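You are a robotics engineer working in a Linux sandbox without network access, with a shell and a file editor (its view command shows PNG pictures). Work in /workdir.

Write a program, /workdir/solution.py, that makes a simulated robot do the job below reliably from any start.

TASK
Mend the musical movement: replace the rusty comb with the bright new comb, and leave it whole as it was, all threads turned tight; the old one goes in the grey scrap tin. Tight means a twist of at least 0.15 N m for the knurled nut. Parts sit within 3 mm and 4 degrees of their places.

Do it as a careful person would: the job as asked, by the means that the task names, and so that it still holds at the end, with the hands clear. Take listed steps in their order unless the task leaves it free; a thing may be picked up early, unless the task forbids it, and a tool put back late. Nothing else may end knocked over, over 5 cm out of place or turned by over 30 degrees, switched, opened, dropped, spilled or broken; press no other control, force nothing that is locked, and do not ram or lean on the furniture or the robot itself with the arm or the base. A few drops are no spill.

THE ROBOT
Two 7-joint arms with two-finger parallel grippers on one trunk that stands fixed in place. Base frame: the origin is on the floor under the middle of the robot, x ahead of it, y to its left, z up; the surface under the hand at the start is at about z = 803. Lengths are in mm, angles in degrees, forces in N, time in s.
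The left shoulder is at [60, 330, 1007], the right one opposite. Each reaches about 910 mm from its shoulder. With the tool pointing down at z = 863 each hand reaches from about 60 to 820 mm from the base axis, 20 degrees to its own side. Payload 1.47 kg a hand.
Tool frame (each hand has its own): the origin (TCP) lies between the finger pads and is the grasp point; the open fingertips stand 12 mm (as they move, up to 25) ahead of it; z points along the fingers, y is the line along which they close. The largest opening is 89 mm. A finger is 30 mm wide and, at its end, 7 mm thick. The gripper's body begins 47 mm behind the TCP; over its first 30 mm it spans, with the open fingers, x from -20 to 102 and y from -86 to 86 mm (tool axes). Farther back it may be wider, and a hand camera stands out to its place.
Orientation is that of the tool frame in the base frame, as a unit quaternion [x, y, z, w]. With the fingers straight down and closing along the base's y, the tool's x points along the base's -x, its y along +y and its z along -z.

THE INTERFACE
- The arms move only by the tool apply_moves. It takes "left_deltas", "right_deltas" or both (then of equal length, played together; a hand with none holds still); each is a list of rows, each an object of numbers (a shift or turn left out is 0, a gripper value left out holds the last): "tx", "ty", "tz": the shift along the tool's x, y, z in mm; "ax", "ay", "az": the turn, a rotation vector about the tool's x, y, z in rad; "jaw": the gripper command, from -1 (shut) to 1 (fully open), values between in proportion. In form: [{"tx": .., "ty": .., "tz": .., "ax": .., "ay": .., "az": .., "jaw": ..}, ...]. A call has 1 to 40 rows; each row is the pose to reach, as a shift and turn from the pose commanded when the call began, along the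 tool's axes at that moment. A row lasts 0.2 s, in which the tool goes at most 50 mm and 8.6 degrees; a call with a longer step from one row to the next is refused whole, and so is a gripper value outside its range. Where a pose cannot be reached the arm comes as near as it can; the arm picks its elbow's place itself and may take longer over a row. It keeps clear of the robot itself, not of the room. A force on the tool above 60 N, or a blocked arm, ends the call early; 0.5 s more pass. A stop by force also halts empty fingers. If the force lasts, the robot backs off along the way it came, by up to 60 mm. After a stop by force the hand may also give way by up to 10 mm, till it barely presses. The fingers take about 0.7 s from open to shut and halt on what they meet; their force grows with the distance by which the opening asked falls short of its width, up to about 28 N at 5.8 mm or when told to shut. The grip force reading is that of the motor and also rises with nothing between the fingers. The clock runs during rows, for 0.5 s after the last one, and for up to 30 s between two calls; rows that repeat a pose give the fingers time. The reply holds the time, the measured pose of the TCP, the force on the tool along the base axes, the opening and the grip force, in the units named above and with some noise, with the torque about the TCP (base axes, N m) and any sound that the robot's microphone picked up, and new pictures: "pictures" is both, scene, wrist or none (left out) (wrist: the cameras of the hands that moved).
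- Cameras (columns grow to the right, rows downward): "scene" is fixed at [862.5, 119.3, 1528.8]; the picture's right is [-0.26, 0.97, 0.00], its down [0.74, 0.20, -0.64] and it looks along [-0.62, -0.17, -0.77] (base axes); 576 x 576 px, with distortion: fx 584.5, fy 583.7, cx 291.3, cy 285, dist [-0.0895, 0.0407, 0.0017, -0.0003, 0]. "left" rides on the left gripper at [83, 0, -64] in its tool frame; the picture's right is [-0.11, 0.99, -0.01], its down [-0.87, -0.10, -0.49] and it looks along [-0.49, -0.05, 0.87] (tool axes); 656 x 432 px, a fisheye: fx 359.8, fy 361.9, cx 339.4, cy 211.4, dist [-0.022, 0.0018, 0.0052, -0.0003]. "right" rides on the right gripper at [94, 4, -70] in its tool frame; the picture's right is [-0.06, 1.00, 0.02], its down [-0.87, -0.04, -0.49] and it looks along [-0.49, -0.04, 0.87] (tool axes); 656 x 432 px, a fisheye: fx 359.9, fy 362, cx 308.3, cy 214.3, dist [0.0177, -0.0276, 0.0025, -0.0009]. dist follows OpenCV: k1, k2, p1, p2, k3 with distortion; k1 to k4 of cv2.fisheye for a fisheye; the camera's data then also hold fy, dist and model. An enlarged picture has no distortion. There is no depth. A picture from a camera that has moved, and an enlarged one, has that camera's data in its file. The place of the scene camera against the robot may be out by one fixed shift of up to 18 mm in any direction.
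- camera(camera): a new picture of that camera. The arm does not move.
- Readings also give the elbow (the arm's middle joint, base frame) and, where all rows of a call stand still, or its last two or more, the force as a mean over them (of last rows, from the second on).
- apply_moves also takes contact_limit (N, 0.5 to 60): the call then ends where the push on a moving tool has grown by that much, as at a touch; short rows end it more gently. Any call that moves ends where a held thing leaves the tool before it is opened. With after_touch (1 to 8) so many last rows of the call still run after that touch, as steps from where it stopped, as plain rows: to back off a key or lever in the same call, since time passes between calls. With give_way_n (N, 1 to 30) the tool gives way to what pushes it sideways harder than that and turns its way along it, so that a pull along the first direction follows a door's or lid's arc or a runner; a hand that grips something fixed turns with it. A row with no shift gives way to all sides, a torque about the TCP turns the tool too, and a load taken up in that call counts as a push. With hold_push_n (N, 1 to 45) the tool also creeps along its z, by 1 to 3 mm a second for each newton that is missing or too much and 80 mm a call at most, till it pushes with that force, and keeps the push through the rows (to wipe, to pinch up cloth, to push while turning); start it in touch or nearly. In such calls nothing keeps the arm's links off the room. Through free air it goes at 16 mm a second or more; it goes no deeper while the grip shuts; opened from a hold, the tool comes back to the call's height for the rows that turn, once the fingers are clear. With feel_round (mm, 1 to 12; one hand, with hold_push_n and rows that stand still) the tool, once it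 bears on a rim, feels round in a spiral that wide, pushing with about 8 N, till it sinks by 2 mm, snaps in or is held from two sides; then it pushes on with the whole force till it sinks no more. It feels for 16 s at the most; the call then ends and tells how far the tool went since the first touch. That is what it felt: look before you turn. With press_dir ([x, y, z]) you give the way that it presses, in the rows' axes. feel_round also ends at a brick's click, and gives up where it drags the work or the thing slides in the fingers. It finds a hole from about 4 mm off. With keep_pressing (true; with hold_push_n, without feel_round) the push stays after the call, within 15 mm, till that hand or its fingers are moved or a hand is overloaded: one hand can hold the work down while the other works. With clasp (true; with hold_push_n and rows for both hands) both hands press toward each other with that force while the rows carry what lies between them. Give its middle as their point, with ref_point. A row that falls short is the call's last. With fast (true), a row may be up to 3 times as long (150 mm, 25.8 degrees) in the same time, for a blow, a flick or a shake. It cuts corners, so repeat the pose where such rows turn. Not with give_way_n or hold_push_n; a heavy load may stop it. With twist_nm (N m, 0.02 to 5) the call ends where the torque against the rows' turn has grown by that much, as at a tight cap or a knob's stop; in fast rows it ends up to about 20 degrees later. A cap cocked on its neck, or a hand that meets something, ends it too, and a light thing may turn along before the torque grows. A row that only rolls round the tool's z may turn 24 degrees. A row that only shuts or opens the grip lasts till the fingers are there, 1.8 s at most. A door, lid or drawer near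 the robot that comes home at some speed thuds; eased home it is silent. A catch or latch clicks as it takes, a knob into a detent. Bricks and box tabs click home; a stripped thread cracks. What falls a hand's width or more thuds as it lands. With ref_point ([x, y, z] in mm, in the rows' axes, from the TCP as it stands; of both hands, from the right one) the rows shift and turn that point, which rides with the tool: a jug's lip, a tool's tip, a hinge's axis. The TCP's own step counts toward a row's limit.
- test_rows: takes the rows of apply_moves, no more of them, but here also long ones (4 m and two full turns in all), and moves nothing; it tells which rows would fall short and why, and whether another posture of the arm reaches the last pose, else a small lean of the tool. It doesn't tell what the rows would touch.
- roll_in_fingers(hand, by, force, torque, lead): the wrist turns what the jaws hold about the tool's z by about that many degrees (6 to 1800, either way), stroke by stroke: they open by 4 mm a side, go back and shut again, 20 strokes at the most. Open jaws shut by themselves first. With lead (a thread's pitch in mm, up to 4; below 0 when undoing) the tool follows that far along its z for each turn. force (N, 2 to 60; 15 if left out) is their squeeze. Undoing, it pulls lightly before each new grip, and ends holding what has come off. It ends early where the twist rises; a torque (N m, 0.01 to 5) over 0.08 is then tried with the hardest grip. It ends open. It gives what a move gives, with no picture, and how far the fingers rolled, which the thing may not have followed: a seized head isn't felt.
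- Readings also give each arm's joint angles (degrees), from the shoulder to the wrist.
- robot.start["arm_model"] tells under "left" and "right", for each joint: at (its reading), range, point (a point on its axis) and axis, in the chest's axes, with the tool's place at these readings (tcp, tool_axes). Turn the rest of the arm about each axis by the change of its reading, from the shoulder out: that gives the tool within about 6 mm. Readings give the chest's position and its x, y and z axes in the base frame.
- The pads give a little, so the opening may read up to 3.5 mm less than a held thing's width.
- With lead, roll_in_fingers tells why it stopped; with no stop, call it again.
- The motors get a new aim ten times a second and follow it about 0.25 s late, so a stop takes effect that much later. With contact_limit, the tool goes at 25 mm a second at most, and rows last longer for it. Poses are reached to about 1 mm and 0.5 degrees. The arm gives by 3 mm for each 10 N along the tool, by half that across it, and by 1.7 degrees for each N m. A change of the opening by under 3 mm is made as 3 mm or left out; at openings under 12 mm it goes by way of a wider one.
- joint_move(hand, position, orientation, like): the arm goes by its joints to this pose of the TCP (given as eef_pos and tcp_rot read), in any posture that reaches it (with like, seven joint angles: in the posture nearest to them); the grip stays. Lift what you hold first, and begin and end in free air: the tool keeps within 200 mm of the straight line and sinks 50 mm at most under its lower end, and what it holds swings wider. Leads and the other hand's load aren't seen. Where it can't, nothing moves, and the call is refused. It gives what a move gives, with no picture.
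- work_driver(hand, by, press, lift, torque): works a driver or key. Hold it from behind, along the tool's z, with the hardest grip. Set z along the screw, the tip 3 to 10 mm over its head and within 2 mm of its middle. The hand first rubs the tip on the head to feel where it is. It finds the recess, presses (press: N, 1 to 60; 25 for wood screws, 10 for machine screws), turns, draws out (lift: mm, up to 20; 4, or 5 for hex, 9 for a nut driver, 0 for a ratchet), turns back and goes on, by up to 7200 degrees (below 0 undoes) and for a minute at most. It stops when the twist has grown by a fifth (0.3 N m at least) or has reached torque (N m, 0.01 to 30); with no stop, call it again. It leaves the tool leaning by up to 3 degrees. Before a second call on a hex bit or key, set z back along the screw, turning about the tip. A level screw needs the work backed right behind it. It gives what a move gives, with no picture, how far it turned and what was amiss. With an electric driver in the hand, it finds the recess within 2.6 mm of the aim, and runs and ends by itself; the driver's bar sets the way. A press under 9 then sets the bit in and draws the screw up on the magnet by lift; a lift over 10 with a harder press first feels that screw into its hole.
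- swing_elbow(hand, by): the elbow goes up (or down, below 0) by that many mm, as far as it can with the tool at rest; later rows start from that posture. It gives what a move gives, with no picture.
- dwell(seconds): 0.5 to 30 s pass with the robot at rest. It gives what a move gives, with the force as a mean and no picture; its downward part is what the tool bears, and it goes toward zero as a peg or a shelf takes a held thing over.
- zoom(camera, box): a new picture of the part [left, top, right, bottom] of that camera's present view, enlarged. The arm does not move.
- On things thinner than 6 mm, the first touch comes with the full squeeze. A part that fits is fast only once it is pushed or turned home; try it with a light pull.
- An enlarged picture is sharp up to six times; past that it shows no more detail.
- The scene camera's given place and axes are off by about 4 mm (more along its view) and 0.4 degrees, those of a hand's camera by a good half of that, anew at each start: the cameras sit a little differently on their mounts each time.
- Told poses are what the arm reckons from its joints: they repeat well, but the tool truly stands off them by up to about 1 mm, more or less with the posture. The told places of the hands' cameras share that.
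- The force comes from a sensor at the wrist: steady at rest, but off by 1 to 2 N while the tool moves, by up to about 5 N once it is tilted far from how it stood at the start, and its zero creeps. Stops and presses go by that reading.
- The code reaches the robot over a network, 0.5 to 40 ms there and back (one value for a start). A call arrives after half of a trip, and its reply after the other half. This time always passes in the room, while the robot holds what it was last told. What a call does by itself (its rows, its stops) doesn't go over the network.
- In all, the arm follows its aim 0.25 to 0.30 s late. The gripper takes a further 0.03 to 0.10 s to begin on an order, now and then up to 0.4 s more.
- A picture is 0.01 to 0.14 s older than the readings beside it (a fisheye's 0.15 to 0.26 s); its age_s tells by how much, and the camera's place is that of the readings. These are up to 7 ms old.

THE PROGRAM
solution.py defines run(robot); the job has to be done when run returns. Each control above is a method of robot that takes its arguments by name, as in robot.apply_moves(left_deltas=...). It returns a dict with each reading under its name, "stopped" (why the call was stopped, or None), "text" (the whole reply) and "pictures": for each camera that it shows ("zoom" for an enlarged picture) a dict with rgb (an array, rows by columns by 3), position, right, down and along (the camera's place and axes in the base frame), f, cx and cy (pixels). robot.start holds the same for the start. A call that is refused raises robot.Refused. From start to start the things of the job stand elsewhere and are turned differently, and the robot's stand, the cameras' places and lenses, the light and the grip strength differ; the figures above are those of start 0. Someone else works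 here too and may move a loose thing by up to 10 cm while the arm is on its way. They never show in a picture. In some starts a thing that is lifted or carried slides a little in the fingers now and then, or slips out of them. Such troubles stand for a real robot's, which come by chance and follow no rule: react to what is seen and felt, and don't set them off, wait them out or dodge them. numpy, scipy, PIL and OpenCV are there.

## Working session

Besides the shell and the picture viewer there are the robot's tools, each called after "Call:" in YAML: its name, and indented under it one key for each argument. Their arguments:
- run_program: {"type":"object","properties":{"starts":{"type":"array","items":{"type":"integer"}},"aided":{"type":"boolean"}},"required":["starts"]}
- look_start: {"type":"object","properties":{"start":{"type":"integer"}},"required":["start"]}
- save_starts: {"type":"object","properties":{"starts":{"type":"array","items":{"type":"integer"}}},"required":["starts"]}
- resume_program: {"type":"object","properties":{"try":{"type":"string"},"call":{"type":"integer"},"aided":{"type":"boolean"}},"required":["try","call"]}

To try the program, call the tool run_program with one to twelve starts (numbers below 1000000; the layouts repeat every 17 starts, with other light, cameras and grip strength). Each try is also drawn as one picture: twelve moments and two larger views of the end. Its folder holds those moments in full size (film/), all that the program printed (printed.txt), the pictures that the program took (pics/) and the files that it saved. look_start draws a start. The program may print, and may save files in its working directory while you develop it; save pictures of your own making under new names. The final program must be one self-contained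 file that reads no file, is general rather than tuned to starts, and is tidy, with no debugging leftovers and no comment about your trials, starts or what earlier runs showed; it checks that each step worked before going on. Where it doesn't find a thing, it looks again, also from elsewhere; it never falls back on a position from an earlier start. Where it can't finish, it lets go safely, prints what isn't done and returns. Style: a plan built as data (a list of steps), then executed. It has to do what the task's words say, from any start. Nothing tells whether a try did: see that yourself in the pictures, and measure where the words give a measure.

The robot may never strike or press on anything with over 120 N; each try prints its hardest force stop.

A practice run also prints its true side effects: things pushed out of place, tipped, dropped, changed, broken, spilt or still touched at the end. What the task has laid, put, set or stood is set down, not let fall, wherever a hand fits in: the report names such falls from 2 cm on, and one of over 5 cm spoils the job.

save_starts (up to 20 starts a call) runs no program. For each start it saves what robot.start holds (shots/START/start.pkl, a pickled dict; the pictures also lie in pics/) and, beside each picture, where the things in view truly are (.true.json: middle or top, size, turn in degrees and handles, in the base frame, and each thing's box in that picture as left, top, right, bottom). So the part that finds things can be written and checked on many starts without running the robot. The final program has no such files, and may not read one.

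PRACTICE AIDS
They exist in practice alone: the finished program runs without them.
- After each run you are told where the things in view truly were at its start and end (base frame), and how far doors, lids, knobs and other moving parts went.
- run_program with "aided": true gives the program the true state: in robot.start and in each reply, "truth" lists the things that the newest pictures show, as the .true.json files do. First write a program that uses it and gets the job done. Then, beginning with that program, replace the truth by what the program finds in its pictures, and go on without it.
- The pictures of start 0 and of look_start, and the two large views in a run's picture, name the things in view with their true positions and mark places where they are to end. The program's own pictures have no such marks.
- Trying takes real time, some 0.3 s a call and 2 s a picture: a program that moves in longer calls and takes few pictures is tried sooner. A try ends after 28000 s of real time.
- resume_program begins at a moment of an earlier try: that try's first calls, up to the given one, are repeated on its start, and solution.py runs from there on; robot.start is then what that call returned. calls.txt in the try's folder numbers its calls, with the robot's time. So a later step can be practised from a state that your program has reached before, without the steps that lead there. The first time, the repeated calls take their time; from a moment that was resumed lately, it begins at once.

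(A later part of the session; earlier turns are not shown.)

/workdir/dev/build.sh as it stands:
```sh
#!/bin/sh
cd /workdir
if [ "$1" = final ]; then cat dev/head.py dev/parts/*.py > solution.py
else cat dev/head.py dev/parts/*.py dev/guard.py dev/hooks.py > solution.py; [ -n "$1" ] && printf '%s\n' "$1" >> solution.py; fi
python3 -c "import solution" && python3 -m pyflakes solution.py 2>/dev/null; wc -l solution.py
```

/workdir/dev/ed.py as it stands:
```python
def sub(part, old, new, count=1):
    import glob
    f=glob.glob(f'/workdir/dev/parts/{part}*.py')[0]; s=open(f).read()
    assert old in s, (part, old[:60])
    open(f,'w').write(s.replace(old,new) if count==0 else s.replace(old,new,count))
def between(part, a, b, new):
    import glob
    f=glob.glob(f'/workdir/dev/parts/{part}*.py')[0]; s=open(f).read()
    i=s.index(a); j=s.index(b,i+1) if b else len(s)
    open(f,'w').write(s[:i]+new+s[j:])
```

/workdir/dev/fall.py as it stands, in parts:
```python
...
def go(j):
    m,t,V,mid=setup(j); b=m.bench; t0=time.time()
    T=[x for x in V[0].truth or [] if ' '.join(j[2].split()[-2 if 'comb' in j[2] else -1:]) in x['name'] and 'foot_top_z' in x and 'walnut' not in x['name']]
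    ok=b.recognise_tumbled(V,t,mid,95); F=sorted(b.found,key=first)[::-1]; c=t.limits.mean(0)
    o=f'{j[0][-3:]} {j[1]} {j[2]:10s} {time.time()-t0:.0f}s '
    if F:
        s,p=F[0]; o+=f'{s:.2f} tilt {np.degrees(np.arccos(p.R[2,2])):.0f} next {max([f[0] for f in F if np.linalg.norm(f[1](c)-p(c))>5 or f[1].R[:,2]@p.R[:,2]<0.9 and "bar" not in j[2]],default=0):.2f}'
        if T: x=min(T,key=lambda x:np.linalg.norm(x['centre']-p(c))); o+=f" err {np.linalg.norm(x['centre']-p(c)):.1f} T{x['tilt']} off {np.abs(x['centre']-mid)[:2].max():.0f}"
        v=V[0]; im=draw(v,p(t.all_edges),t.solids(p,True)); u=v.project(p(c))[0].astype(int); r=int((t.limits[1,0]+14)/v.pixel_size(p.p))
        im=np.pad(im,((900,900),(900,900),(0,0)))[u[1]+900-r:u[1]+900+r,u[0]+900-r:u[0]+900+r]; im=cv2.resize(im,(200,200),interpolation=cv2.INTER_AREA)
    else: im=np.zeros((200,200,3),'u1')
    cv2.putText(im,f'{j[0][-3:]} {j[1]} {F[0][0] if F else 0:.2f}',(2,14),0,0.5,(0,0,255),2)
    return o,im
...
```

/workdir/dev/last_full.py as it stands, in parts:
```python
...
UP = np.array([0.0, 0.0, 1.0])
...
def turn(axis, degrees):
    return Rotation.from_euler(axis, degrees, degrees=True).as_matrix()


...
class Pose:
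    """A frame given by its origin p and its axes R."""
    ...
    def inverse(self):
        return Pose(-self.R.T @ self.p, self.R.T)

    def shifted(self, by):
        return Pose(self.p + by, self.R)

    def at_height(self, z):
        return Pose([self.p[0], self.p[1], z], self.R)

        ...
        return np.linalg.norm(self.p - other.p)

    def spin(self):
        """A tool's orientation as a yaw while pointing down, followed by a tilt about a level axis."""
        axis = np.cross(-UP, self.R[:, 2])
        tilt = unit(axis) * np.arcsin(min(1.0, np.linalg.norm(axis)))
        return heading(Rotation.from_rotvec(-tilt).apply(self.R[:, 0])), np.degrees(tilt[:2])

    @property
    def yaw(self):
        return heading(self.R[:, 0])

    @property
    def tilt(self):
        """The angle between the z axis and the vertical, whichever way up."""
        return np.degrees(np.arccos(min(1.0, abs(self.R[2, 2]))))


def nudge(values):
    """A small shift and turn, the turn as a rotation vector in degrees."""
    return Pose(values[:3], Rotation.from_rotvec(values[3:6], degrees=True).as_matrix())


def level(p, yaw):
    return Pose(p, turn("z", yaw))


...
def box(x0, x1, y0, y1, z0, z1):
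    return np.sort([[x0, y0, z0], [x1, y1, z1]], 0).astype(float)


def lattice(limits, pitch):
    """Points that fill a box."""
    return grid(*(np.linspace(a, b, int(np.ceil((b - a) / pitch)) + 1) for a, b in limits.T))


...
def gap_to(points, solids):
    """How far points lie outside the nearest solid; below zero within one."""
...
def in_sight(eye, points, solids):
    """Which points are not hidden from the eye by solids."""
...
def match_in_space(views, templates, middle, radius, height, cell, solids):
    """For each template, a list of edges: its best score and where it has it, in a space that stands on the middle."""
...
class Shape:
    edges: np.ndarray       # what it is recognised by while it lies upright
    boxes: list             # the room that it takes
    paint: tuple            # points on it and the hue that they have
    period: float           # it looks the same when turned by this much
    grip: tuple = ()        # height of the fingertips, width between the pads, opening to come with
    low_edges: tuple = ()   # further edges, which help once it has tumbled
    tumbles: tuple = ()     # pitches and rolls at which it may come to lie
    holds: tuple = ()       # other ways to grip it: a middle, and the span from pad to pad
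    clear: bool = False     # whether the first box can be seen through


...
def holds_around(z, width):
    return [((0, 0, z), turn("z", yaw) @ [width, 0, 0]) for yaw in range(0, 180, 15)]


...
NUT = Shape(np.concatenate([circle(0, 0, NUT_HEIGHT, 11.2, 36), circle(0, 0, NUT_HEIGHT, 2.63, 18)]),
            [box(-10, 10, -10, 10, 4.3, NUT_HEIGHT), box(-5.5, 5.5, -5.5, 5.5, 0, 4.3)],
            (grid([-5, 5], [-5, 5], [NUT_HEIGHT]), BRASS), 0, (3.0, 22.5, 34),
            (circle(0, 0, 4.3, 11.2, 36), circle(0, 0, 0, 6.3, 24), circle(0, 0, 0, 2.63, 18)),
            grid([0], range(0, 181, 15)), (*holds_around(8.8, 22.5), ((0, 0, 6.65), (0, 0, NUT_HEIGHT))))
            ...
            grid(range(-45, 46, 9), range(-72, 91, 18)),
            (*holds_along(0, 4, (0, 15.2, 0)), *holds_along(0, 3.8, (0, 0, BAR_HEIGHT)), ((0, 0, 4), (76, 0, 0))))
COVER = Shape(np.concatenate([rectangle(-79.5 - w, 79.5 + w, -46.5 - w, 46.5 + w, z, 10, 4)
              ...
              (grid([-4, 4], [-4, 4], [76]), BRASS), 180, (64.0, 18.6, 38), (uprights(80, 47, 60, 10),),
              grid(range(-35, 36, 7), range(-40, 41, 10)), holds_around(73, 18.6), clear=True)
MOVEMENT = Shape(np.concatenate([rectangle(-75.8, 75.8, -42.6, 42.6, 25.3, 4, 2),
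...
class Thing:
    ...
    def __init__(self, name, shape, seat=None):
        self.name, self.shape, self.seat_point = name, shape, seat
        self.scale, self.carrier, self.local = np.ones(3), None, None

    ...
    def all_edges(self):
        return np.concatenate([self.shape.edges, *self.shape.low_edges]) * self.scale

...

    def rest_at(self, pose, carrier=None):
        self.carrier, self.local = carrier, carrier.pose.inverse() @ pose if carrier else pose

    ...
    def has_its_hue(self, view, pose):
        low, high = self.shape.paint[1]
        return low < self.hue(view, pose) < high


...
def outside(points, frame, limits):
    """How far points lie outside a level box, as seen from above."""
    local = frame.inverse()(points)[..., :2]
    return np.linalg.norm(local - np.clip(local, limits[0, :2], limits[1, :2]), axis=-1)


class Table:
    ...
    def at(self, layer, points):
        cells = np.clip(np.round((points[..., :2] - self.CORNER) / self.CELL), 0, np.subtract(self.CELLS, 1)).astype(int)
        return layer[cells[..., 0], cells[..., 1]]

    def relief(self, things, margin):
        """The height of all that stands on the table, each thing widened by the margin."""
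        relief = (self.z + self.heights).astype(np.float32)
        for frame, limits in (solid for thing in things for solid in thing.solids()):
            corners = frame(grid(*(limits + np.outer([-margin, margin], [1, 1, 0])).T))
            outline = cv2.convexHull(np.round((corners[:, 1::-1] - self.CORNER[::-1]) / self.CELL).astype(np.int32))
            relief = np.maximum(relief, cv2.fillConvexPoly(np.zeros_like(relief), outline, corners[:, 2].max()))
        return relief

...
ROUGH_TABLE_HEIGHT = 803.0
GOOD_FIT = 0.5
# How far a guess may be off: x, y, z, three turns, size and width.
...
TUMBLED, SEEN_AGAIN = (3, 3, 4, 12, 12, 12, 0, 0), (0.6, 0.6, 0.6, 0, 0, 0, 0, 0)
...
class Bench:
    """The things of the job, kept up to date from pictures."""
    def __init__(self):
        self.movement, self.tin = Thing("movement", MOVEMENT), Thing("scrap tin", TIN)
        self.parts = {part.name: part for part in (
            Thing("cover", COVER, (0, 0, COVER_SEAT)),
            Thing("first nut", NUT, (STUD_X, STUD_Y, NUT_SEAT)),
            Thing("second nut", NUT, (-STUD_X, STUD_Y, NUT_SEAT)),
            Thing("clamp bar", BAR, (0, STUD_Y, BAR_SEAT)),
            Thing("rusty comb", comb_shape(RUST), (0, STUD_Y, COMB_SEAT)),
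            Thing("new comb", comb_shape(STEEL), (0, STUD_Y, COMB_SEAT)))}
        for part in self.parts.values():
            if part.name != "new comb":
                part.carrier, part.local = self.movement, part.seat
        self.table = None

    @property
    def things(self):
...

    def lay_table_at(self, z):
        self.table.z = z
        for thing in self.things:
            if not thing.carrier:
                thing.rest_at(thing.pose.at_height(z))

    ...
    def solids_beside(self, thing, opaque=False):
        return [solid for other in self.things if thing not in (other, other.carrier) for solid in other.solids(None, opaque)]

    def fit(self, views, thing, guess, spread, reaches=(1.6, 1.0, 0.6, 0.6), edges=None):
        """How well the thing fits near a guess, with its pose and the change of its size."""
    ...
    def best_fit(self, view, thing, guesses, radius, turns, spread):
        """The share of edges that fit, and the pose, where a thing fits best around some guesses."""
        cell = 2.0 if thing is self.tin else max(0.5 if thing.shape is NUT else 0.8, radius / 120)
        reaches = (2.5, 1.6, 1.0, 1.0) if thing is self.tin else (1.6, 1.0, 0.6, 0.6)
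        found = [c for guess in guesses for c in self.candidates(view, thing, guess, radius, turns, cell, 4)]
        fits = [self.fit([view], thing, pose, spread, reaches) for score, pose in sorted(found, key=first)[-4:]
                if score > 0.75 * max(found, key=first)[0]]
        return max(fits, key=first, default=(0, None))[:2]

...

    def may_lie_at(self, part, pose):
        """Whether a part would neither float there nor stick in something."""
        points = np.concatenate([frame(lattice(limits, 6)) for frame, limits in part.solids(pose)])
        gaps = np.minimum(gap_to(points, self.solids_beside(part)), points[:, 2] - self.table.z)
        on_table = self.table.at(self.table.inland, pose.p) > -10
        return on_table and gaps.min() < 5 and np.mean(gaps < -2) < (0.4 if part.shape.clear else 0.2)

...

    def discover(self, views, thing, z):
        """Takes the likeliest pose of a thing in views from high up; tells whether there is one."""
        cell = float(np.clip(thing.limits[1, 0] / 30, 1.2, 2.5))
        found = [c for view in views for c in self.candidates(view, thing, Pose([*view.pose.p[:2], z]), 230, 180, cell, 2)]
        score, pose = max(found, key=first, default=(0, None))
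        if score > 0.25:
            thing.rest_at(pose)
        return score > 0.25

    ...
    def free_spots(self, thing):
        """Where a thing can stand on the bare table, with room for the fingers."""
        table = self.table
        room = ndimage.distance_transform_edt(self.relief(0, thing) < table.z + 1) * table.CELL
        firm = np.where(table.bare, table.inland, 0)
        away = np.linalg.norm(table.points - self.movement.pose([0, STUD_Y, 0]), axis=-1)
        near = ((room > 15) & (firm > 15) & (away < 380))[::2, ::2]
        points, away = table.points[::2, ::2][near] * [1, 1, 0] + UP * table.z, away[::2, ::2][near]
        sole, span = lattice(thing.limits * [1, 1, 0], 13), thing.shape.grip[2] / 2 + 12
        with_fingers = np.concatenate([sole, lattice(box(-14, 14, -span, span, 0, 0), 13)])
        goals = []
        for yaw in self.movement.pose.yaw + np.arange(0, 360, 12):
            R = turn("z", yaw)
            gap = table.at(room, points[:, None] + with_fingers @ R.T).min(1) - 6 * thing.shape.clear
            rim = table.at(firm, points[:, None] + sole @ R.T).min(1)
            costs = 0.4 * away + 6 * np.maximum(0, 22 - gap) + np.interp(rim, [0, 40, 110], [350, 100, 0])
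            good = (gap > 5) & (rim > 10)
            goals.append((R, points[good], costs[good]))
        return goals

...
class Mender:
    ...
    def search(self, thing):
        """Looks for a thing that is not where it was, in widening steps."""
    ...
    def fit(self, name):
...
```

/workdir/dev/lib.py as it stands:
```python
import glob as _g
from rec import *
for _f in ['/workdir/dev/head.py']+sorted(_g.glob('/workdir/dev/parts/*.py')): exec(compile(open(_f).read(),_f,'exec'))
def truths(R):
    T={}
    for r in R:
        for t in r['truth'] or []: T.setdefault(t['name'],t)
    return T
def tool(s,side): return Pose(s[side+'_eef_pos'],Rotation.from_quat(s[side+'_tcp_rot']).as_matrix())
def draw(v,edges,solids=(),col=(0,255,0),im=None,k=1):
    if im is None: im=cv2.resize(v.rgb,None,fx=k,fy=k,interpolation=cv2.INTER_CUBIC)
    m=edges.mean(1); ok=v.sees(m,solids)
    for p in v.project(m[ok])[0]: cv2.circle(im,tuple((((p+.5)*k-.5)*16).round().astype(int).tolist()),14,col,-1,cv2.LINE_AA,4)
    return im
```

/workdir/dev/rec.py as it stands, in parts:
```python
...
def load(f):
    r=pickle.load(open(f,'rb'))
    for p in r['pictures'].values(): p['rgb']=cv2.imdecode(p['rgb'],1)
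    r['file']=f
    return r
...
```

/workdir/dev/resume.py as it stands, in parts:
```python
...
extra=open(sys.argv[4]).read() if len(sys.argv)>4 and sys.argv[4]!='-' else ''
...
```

Call:
resume_program:
  try: "021_start179"
  call: 109
  aided: true

```text
start 179: the program ran to its end; ended at 242 s after 18 calls; force stops 0; side effects: movement nut0 is still touched; picture: runs/024_start179/film.png
truly, at the start (base frame, mm): bright new comb middle [327.0, 55.0, 808.0], turned 160.0 degrees; brass clamp bar middle [553.0, 13.0, 855.0], turned -174.0 degrees; clear dust cover middle [556.0, -10.0, 864.0], turned -174.0 degrees; knurled nut middle [579.0, 16.0, 865.0], turned -174.0 degrees; knurled nut middle [527.0, 10.0, 866.0], turned -14.0 degrees; rusty comb middle [554.0, 3.0, 846.0], turned -174.0 degrees; scrap tin top [347.0, -52.0, 806.0], turned 179.0 degrees; lighter trigger middle [382.0, -181.0, 832.0], slid to -0.0 (shut 0.0, open 3.0); long gas lighter middle [351.0, -182.0, 814.0], turned -178.0 degrees; grey scrap tin middle [347.0, -52.0, 812.0], turned 179.0 degrees; plant jug middle [551.0, -213.0, 862.0], turned -105.0 degrees; candle snuffer middle [369.0, -257.0, 820.0], turned 177.0 degrees; pillar candle middle [365.0, -353.0, 849.0], turned -158.0 degrees; musical movement middle [556.0, -10.0, 836.0], turned -174.0 degrees; music box crank middle [606.0, -288.0, 826.0], turned to -0.0 degrees (shut 0.0, open 360.0); pillar candle middle [336.0, -447.0, 835.0], turned 158.0 degrees
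truly, at the end (base frame, mm): bright new comb middle [327.0, 55.0, 808.0], turned 160.0 degrees; brass clamp bar middle [553.0, 9.0, 855.0], turned -166.0 degrees; clear dust cover middle [769.0, -86.0, 842.0], turned -174.0 degrees; knurled nut middle [578.0, 15.0, 865.0], turned 123.0 degrees; knurled nut middle [685.0, 18.0, 808.0], turned -50.0 degrees; rusty comb middle [555.0, -1.0, 846.0], turned -166.0 degrees; scrap tin top [347.0, -52.0, 806.0], turned 179.0 degrees; musical movement middle [558.0, -14.0, 836.0], turned -166.0 degrees; plant jug middle [551.0, -213.0, 862.0], turned -105.0 degrees; grey scrap tin middle [347.0, -52.0, 812.0], turned 179.0 degrees; long gas lighter middle [351.0, -182.0, 814.0], turned -178.0 degrees; lighter trigger middle [382.0, -181.0, 832.0], slid to -0.0 (shut 0.0, open 3.0); music box crank middle [606.0, -288.0, 826.0], turned to -0.0 degrees (shut 0.0, open 360.0); pillar candle middle [365.0, -353.0, 849.0], turned -158.0 degrees; pillar candle middle [336.0, -447.0, 835.0], turned 158.0 degrees; music box lid middle [724.0, -276.0, 879.0], turned to -0.0 degrees (shut 0.0, open 100.0)
truly, parts that move: lighter trigger slides from 0 (shut) to 3 (open) mm: -0 at the start, -0 to -0 on the way, -0 at the end; music box crank turns from 0 (shut) to 360 (open) degrees: -0 at the start, -0 to -0 on the way, -0 at the end; music box lid turns from 0 (shut) to 100 (open) degrees: -0 at the start, -0 to -0 on the way, -0 at the end
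now [579.   19.  888.8] [-2.2, 4.2, 3.6] [0.03, -0.16, -0.14] 22.3 27.9
[('p bar', [552.0, 10.0, 855.0], -167.0, 0), ('d nut', [577.0, 16.0, 865.0], 119.0, 0), ('d nut', [685.0, 18.0, 808.0], -50.0, 0), ('ement', [557.0, -13.0, 836.0], -167.0, 0)]
open [578.9  19.2 888.7] [0.1, -0.2, -0.4] [0.05, 0.02, -0.02] 31.3 0.1
[('p bar', [552.0, 10.0, 855.0], -167.0, 0), ('d nut', [577.0, 16.0, 865.0], 119.0, 0), ('d nut', [685.0, 18.0, 808.0], -50.0, 0), ('ement', [557.0, -13.0, 836.0], -167.0, 0)]
shut [578.9  19.2 888.9] [0.6, -0.9, -0.5] [-0.01, -0.21, -0.05] 22.3 27.9
press [579.   19.2 888.8] [-2.8, 5.3, 7.4] [0.26, 0.2, -0.08] 22.3 27.8
[('p bar', [552.0, 10.0, 855.0], -167.0, 0), ('d nut', [577.0, 16.0, 865.0], 119.0, 0), ('d nut', [685.0, 18.0, 808.0], -50.0, 0), ('ement', [557.0, -13.0, 836.0], -167.0, 0)]
0 [578.7  19.2 888.7] [-4.6, 7.3, 8.7] [0.14, 0.13, -0.27] 22.0 27.8
1 [578.3  18.9 888.7] [-4.7, 7.1, 8.5] [0.17, 0.11, -0.23] 22.0 27.5
2 [578.5  18.8 888.5] [-5.8, 7.0, 8.9] [0.16, 0.22, -0.3] 21.6 28.1
3 [578.3  18.7 888.4] [-4.5, 5.6, 7.0] [0.12, 0.12, -0.35] 21.6 28.1
[('p bar', [552.0, 10.0, 855.0], -167.0, 0), ('d nut', [578.0, 16.0, 865.0], 120.0, 0), ('d nut', [685.0, 18.0, 808.0], -50.0, 0), ('ement', [558.0, -13.0, 836.0], -167.0, 0)]
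4 [578.2  18.2 888.3] [-4.3, 5.6, 7.4] [0.18, 0.19, -0.41] 22.0 28.3
5 [578.   17.5 888.2] [-2.9, 4.1, 5.9] [0.16, 0.15, -0.37] 22.0 27.7
6 [577.8  17.2 888.1] [-3.4, 4.0, 6.2] [0.07, 0.14, -0.39] 22.0 27.8
7 [577.9  16.8 888.2] [-3.4, 3.5, 5.7] [0.11, 0.07, -0.37] 22.3 27.7
[('p bar', [553.0, 9.0, 855.0], -166.0, 0), ('d nut', [578.0, 15.0, 865.0], 123.0, 0), ('d nut', [685.0, 18.0, 808.0], -50.0, 0), ('ement', [558.0, -14.0, 836.0], -166.0, 0)]
The movement is mended.
```

```bash
cd /workdir/dev; cat > tight.py <<'E'
import glob,re,sys
for f in sorted(glob.glob(f'../runs/{sys.argv[1]}*/moves.txt')):
    L=open(f).read().split('\n'); tag=''; seq=[]
    g=lambda l,n:eval(re.search(' '+n+r' (\[.*?\])',l)[1])
    for i,l in enumerate(L):
        if l.startswith('#'): tag=l
        if 'tighten' in tag and 'rows 1 {}' in l and float(re.search(r'open (\S+)',l)[1])<25 and (seq or 'rows 3 {}' in L[i-1]):
            if not seq: z0=g(L[i-2],'p')[2]; m0=g(L[i-3],'M')[2]
            seq.append(l)
        elif seq:
            S=seq[-14:]
            print(f[17:20],len(seq),'M',' '.join(f"{(g(s,'M')[2]-m0)*100:.0f}" for s in S),'| Fz',' '.join(f"{g(s,'F')[2]:.0f}" for s in S[::3]+S[-1:]),'| dz',' '.join(f"{g(s,'p')[2]-z0:.1f}" for s in S[::3]+S[-1:])); seq=[]
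E
python3 tight.py 021
```

```text
170 14 M 5 6 11 8 12 13 15 13 20 19 18 20 22 25 | Fz 9 10 9 7 8 8 | dz 0.0 -0.2 -0.4 -0.6 -0.7 -0.8
170 9 M 1 7 10 16 20 19 19 23 27 | Fz 8 7 7 7 | dz -0.1 -0.3 -0.5 -0.7
171 11 M 8 8 4 4 15 12 15 21 17 25 29 | Fz 5 6 6 5 7 | dz 0.0 0.0 0.0 -0.1 -0.1
171 1 M 9 | Fz -0 -0 | dz 0.2 0.2
171 7 M 16 18 9 19 25 21 32 | Fz 7 7 7 7 | dz 0.0 0.0 -0.1 -0.1
172 13 M 12 14 14 19 18 18 21 22 17 20 13 12 11 | Fz 8 7 7 6 5 5 | dz -0.1 -0.1 -0.3 -0.8 -1.4 -1.4
172 13 M 13 13 13 13 9 7 1 1 7 12 15 16 21 | Fz 8 7 6 3 4 4 | dz 0.0 -0.5 -1.4 -2.1 -2.3 -2.3
172 12 M 14 18 21 23 18 16 16 7 12 8 2 -4 | Fz 8 6 5 3 2 | dz -0.2 -0.5 -1.0 -1.7 -2.3
174 15 M 9 11 13 15 14 12 7 4 7 16 13 18 20 24 | Fz 8 8 7 5 6 5 | dz 0.0 0.0 -0.8 -1.3 -1.4 -1.5
174 13 M 10 16 16 18 17 15 13 12 11 8 6 13 18 | Fz 8 9 8 6 6 6 | dz -0.1 -0.1 -0.6 -1.1 -1.7 -1.7
174 4 M 20 22 22 24 | Fz 9 8 8 | dz -0.1 -0.3 -0.3
175 15 M 9 9 14 13 18 21 18 18 17 17 16 14 8 10 | Fz 8 7 7 6 6 6 | dz 0.0 0.0 0.0 -0.4 -0.9 -1.1
175 14 M 8 10 8 14 18 20 19 15 13 11 12 5 13 17 | Fz 7 8 8 6 6 6 | dz -0.1 -0.1 -0.2 -0.8 -1.2 -1.3
177 7 M 12 13 14 22 20 22 30 | Fz 7 7 7 7 | dz 0.0 0.0 0.0 0.0
177 11 M 5 4 11 13 11 16 17 22 22 22 26 | Fz 6 6 6 5 5 | dz 0.0 0.0 -0.3 -0.4 -0.5
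180 13 M 4 7 10 10 14 10 19 21 13 21 25 23 18 | Fz 8 8 8 8 8 8 | dz 0.0 -0.1 -0.1 -0.1 -0.1 -0.1
180 5 M 18 16 21 24 25 | Fz 8 8 8 | dz -0.1 -0.1 -0.1
181 10 M 10 7 10 14 14 15 19 23 22 23 | Fz 7 7 7 7 7 | dz 0.0 0.0 -0.1 -0.2 -0.2
181 9 M 7 8 13 16 19 15 22 22 26 | Fz 8 8 8 8 | dz 0.0 -0.3 -0.4 -0.5
```

```bash
cd /workdir/dev
python3 - <<'E'
import cv2,numpy as np
I=[cv2.imread(f'/workdir/dev/v_{k}.png') for k in ('bar','comb','cover')]
W=max(i.shape[1] for i in I); cv2.imwrite('/workdir/dev/v.png',np.vstack([np.pad(i,((0,0),(0,W-i.shape[1]),(0,0))) for i in I]))
import pickle
s=pickle.load(open('/workdir/shots/0/start.pkl','rb')); print(s['arm_model']['left'])
E
```

```text
{'at': [65.73, -28.67, -25.2, 111.36, -11.93, 94.89, -137.98], 'range': [[-175.0, 175.0], [-116.0, 118.0], [-175.0, 175.0], [-3.0, 181.0], [-175.0, 175.0], [-95.0, 178.0], [-175.0, 175.0]], 'point': [[60.0, 330.0, 0.0], [60.0, 330.0, 0.0], [2.2, 458.1, 257.1], [39.7, 429.3, 279.9], [298.2, 215.8, 384.4], [298.2, 215.8, 384.4], [354.5, 164.9, 287.4]], 'axis': [[0.0, 0.0, -1.0], [0.9116, 0.4111, 0.0], [0.1972, -0.4373, -0.8774], [0.6713, 0.7125, -0.2042], [-0.7372, 0.6703, -0.0846], [0.6726, 0.74, 0.0018], [-0.0007, -0.0018, 1.0]], 'slides': [False, False, False, False, False, False, False], 'tcp': [354.6, 165.1, 137.6], 'tool_axes': [[-1.0, 0.0043, -0.0007], [0.0043, 1.0, 0.0018], [0.0007, 0.0018, -1.0]]}
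```

View /workdir/dev/v.png

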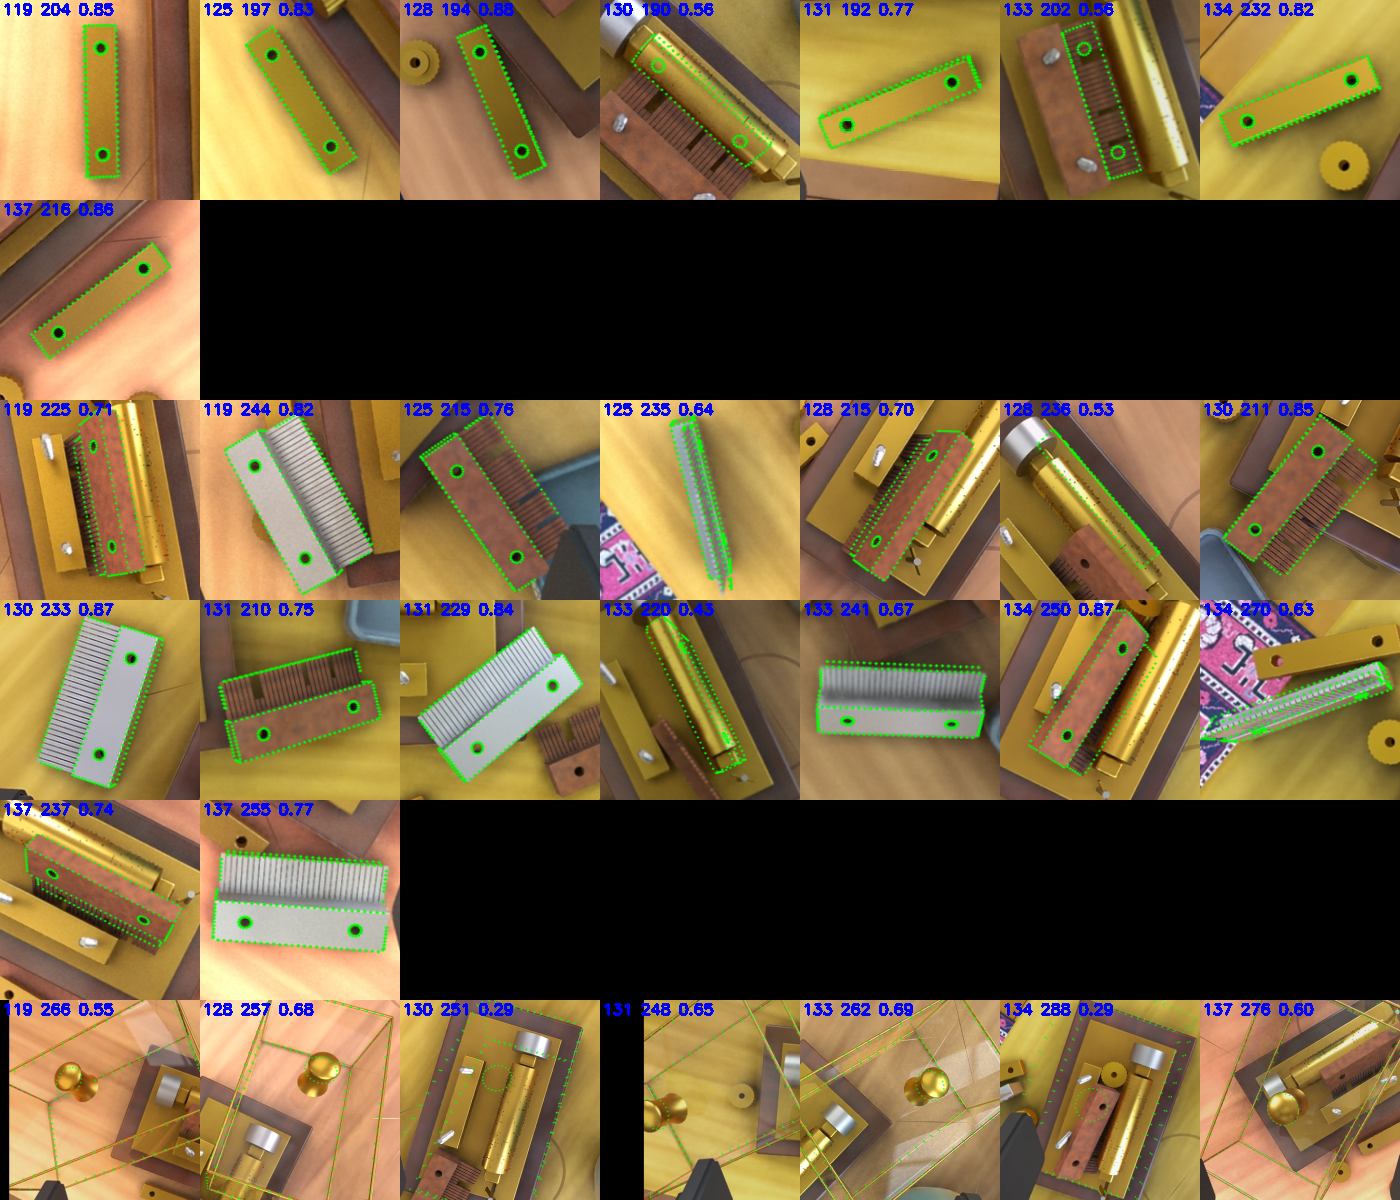

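```bash
cd /workdir/dev; cp -r parts parts_021; cat > e1.py <<'E'
from ed import *
# ---- things
sub('40','''    holds: tuple = ()       # other ways to grip it: a middle, and the span from pad to pad
''','''    holds: tuple = ()       # other ways to grip it: a middle, and the span from pad to pad
    twins: str = ""         # it looks the same after half a turn about each of these axes
''')
sub('40','((0, 0, 4), (76, 0, 0))))','((0, 0, 4), (76, 0, 0))), "xyz")')
sub('40','holds_around(73, 18.6), clear=True)','holds_around(73, 18.6), "z", True)')
sub('40','self.scale, self.carrier, self.local = np.ones(3), None, None','self.scale, self.carrier, self.local, self.lost = np.ones(3), None, None, False')
sub('40','''    def rest_at(self''','''    @property
    def middle(self):
        return self.pose(self.limits.mean(0))

    @property
    def finger_room(self):
        span = self.shape.grip[2] / 2 + 12
        return box(-14, 14, -span, span, 0, 10)

    def twin_nearest(self, pose):
        """Of the poses that look like this one, the one least turned from the last known."""
        centre = Pose(self.limits.mean(0))
        twins = [pose @ centre @ Pose(R=turn(axis, 180)) @ centre.inverse() for axis in self.shape.twins]
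        return min([pose, *twins], key=self.pose.angle_to)

    def rest_at(self''')
# ---- table
sub('50','''    def relief(self, things, margin):
        """The height of all that stands on the table, each thing widened by the margin."""
        relief = (self.z + self.heights).astype(np.float32)
        for frame, limits in (solid for thing in things for solid in thing.solids()):''','''    def relief(self, solids, margin, strangers=True):
        """The height of what stands on the table, each solid widened by the margin."""
        relief = (self.z + self.heights * strangers).astype(np.float32)
        for frame, limits in solids:''')
# ---- bench
sub('60','''        self.table = None

''','''        self.table, self.misses = None, []

''')
between('60','    def relief(self','    def lay_table_at','''    def relief(self, margin, without=None, strangers=True):
        standing = [t for t in self.things if t is not without and not isinstance(t.carrier, Arm)]
        return self.table.relief([solid for thing in standing for solid in thing.solids()], margin, strangers)

    def stands_on_table(self, thing):
        return not thing.carrier and thing.pose.R[2, 2] > 0.9999 and abs(thing.pose.p[2] - self.table.z) < 0.01

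    def lies_in_tin(self, thing):
        corners = thing.corners()
        return outside(corners, self.tin.pose, self.tin.limits).max() == 0 and corners[:, 2].max() < self.table.z + 24

''')
sub('60','''        fits = [self.fit([view], thing, pose, spread, reaches) for score, pose in sorted(found, key=first)[-4:]
                if score > 0.75 * max(found, key=first)[0]]
        return max(fits, key=first, default=(0, None))[:2]''','''        poses = [pose for score, pose in sorted(found, key=first)[-4:] if score > 0.75 * max(found, key=first)[0]]
        fits = [self.fit([view], thing, pose, spread, reaches) for pose in (thing.pose, *poses)]
        return max(fits[fits[0][0] < CLEAR_FIT:], key=first, default=(0, None))[:2]''')
sub('60','GOOD_FIT = 0.5','GOOD_FIT, CLEAR_FIT = 0.5, 0.6')
between('60','    def may_lie_at','    def discover','''    def support(self, part, pose):
        """How far the points of a part would lie above the table and outside other things."""
        points = pose(part.all_edges[:, 0])
        return np.minimum(gap_to(points, self.solids_beside(part)), points[:, 2] - self.table.z)

    def may_lie_at(self, part, pose):
        """Whether a part would neither float there nor stick in something."""
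        gaps = self.support(part, pose)
        return self.table.at(self.table.inland, pose.p) > -10 and gaps.min() < 5 and np.mean(gaps < -3) < 0.3

    def tumbled_guesses(self, views, part, middle, radius):
        """The likeliest poses of a part that may lie any way up, on the table or on other things."""
        centre, size = part.limits.mean(0), part.limits[1, 0]
        cell, turns, templates = 1.2 + size / 32, [], []
        for pitch, roll in part.shape.tumbles:
            tipped = Pose(R=turn("y", pitch) @ turn("x", roll)) @ Pose(-centre)
            edges = tipped(part.all_edges)
            edges = edges[in_sight(UP * 1e4, edges.mean(1), part.solids(tipped, True))]
            edges = edges[np.linspace(0, len(edges) - 1, 60).astype(int)]
            for yaw in np.arange(0, part.shape.period or 360, np.degrees(1.6 * cell / size)):
                turns.append(level([0, 0, 0], yaw) @ tipped)
                templates.append(edges @ turn("z", yaw).T)
        solids = self.solids_beside(part) + [(other.pose, other.limits + [[-2], [2]]) for other in self.things
                                             if other is not part and other.shape is part.shape]
        matches = match_in_space(views, templates, middle, radius, 62 + centre[2], cell, solids)
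        guesses, axes = [], [0, 2] if part.shape.period else [2]
        for index in np.argsort([-score for score, _ in matches])[:600]:
            pose = turns[index].shifted(matches[index][1])
            rivals = [other for other in guesses if np.linalg.norm(pose(centre) - other(centre)) < 4 * cell]
            novel = all(np.sum(pose.R * other.R, 0)[axes].min() < 0.88 for other in rivals)
            if novel and len(rivals) < 10 and self.may_lie_at(part, pose):
                guesses.append(pose)
        return [pose for pose in guesses if any(part.has_its_hue(view, pose) for view in views)][:30]

    def recognise_tumbled(self, views, part, middle, radius):
        """Looks for a part in views from several sides; where it is found, its pose is brought up to date."""
        edges, found = part.all_edges, []
        for guess in self.tumbled_guesses(views, part, middle, radius):
            pose = self.fit(views, part, guess, TUMBLED, (3, 2, 1.5, 1.0), edges)[1]
            share = np.mean(sorted(self.fit([view], part, pose, SEEN_AGAIN, (1.0, 0.6), edges)[0] for view in views)[1:])
            if share > (GOOD_FIT if part.shape.clear else CLEAR_FIT) and self.may_lie_at(part, pose):
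                found.append((share - 0.03 * np.clip(abs(self.support(part, pose).min()), 1, 4), pose))
        if found:
            self.come_to_rest(part, part.twin_nearest(max(found, key=first)[1]))
        return bool(found)

    def come_to_rest(self, part, pose):
        """Notes where a part has fallen: upright on the table, onto its seat, or anyhow."""
        seat = self.movement.pose @ part.seat
        off, is_nut = seat.inverse() @ pose, part.shape is NUT
        upright = pose.R[2, 2] > 0 and pose.tilt < (15 if is_nut else 6)
        if upright and pose.p[2] < self.table.z + 2.2:
            part.rest_at(level([*pose.p[:2], self.table.z], pose.yaw))
        elif upright and np.hypot(*off.p[:2]) < 2.5 and (off.p[2] < 8 if is_nut else off.p[2] < 3 and abs(off.yaw) < 3):
            part.rest_at(seat.at_height(pose.p[2]) if is_nut else seat, self.movement)
        else:
            part.rest_at(pose)

''')
sub('60','''        room = ndimage.distance_transform_edt(self.relief(0, thing) < table.z + 1) * table.CELL
''','''        kept = [(part.pose, part.finger_room) for part in self.parts.values() if part is not thing and not part.carrier]
        taken = np.maximum(self.relief(0, thing), table.relief(kept, 0))
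        room = ndimage.distance_transform_edt(taken < table.z + 1) * table.CELL
''')
sub('60','''        sole, span = lattice(thing.limits * [1, 1, 0], 13), thing.shape.grip[2] / 2 + 12
        with_fingers = np.concatenate([sole, lattice(box(-14, 14, -span, span, 0, 0), 13)])
''','''        sole = lattice(thing.limits * [1, 1, 0], 13)
        with_fingers = np.concatenate([sole, lattice(thing.finger_room * [1, 1, 0], 13)])
''')
E
python3 e1.py
python3 - <<'E'
s=open('/workdir/dev/fall.py').read()
s=s.replace("ok=b.recognise_tumbled(V,t,mid,95); F=sorted(b.found,key=first)[::-1]; c=t.limits.mean(0)","""F=[]; import builtins
    def mx(*a,**k):
        if k.get('key') is first and isinstance(a[0],list): F[:]=sorted(a[0],key=first)[::-1]
        return builtins.max(*a,**k)
    Bench.fit.__globals__['max']=mx
    ok=b.recognise_tumbled(V,t,mid,95); c=t.limits.mean(0)""")
open('/workdir/dev/fall.py','w').write(s)
E
time python3 fall.py nut cover
```

```text
119 108 first nut  10s 0.69 tilt 179 next 0.53 err 0.2 T180 off 17
119 183 second nut 10s 0.68 tilt 178 next 0.67 err 1.2 T180 off 69
119 266 cover      9s 0.51 tilt 24 next 0.00 err 3.2 T24 off 34
125 120 first nut  10s 0.64 tilt 180 next 0.00 err 0.5 T180 off 28
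125 179 second nut 10s 0.71 tilt 179 next 0.70 err 0.9 T180 off 103
126 137 first nut  11s 0.69 tilt 178 next 0.63
126 220 second nut 9s 0.59 tilt 176 next 0.58
128 104 first nut  10s 0.83 tilt 2 next 0.53 err 1.8 T0 off 4
128 174 second nut 8s 0.74 tilt 179 next 0.67
128 257 cover      8s 0.59 tilt 20 next 0.00
130 106 first nut  10s 0.83 tilt 1 next 0.61 err 1.4 T0 off 6
130 169 second nut 9s 0.79 tilt 1 next 0.53 err 1.1 T0 off 59
130 251 cover      8s 
131 114 first nut  9s 0.76 tilt 3 next 0.56 err 1.4 T0 off 29
131 174 second nut 9s 0.70 tilt 3 next 0.00 err 0.9 T0 off 6
131 248 cover      9s 0.62 tilt 20 next 0.00 err 4.1 T19 off 88
133 116 first nut  8s 0.85 tilt 0 next 0.00 err 0.5 T0 off 17
133 181 second nut 7s 0.76 tilt 179 next 0.62 err 0.8 T180 off 90
133 262 cover      8s 0.65 tilt 19 next 0.00
134 125 first nut  8s 0.84 tilt 2 next 0.49 err 0.5 T0 off 17
134 213 second nut 7s 0.84 tilt 17 next 0.00 err 1.0 T16 off 33
134 288 cover      7s 
137 112 first nut  9s 0.72 tilt 179 next 0.52
137 198 second nut 8s 0.73 tilt 179 next 0.54
137 276 cover      7s 0.55 tilt 17 next 0.00
141 126 first nut  9s 0.73 tilt 1 next 0.56 err 0.7 T0 off 65
141 213 second nut 7s 0.79 tilt 1 next 0.49 err 0.8 T0 off 21
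real	2m1.384s
user	3m54.993s
sys	0m2.707s
```

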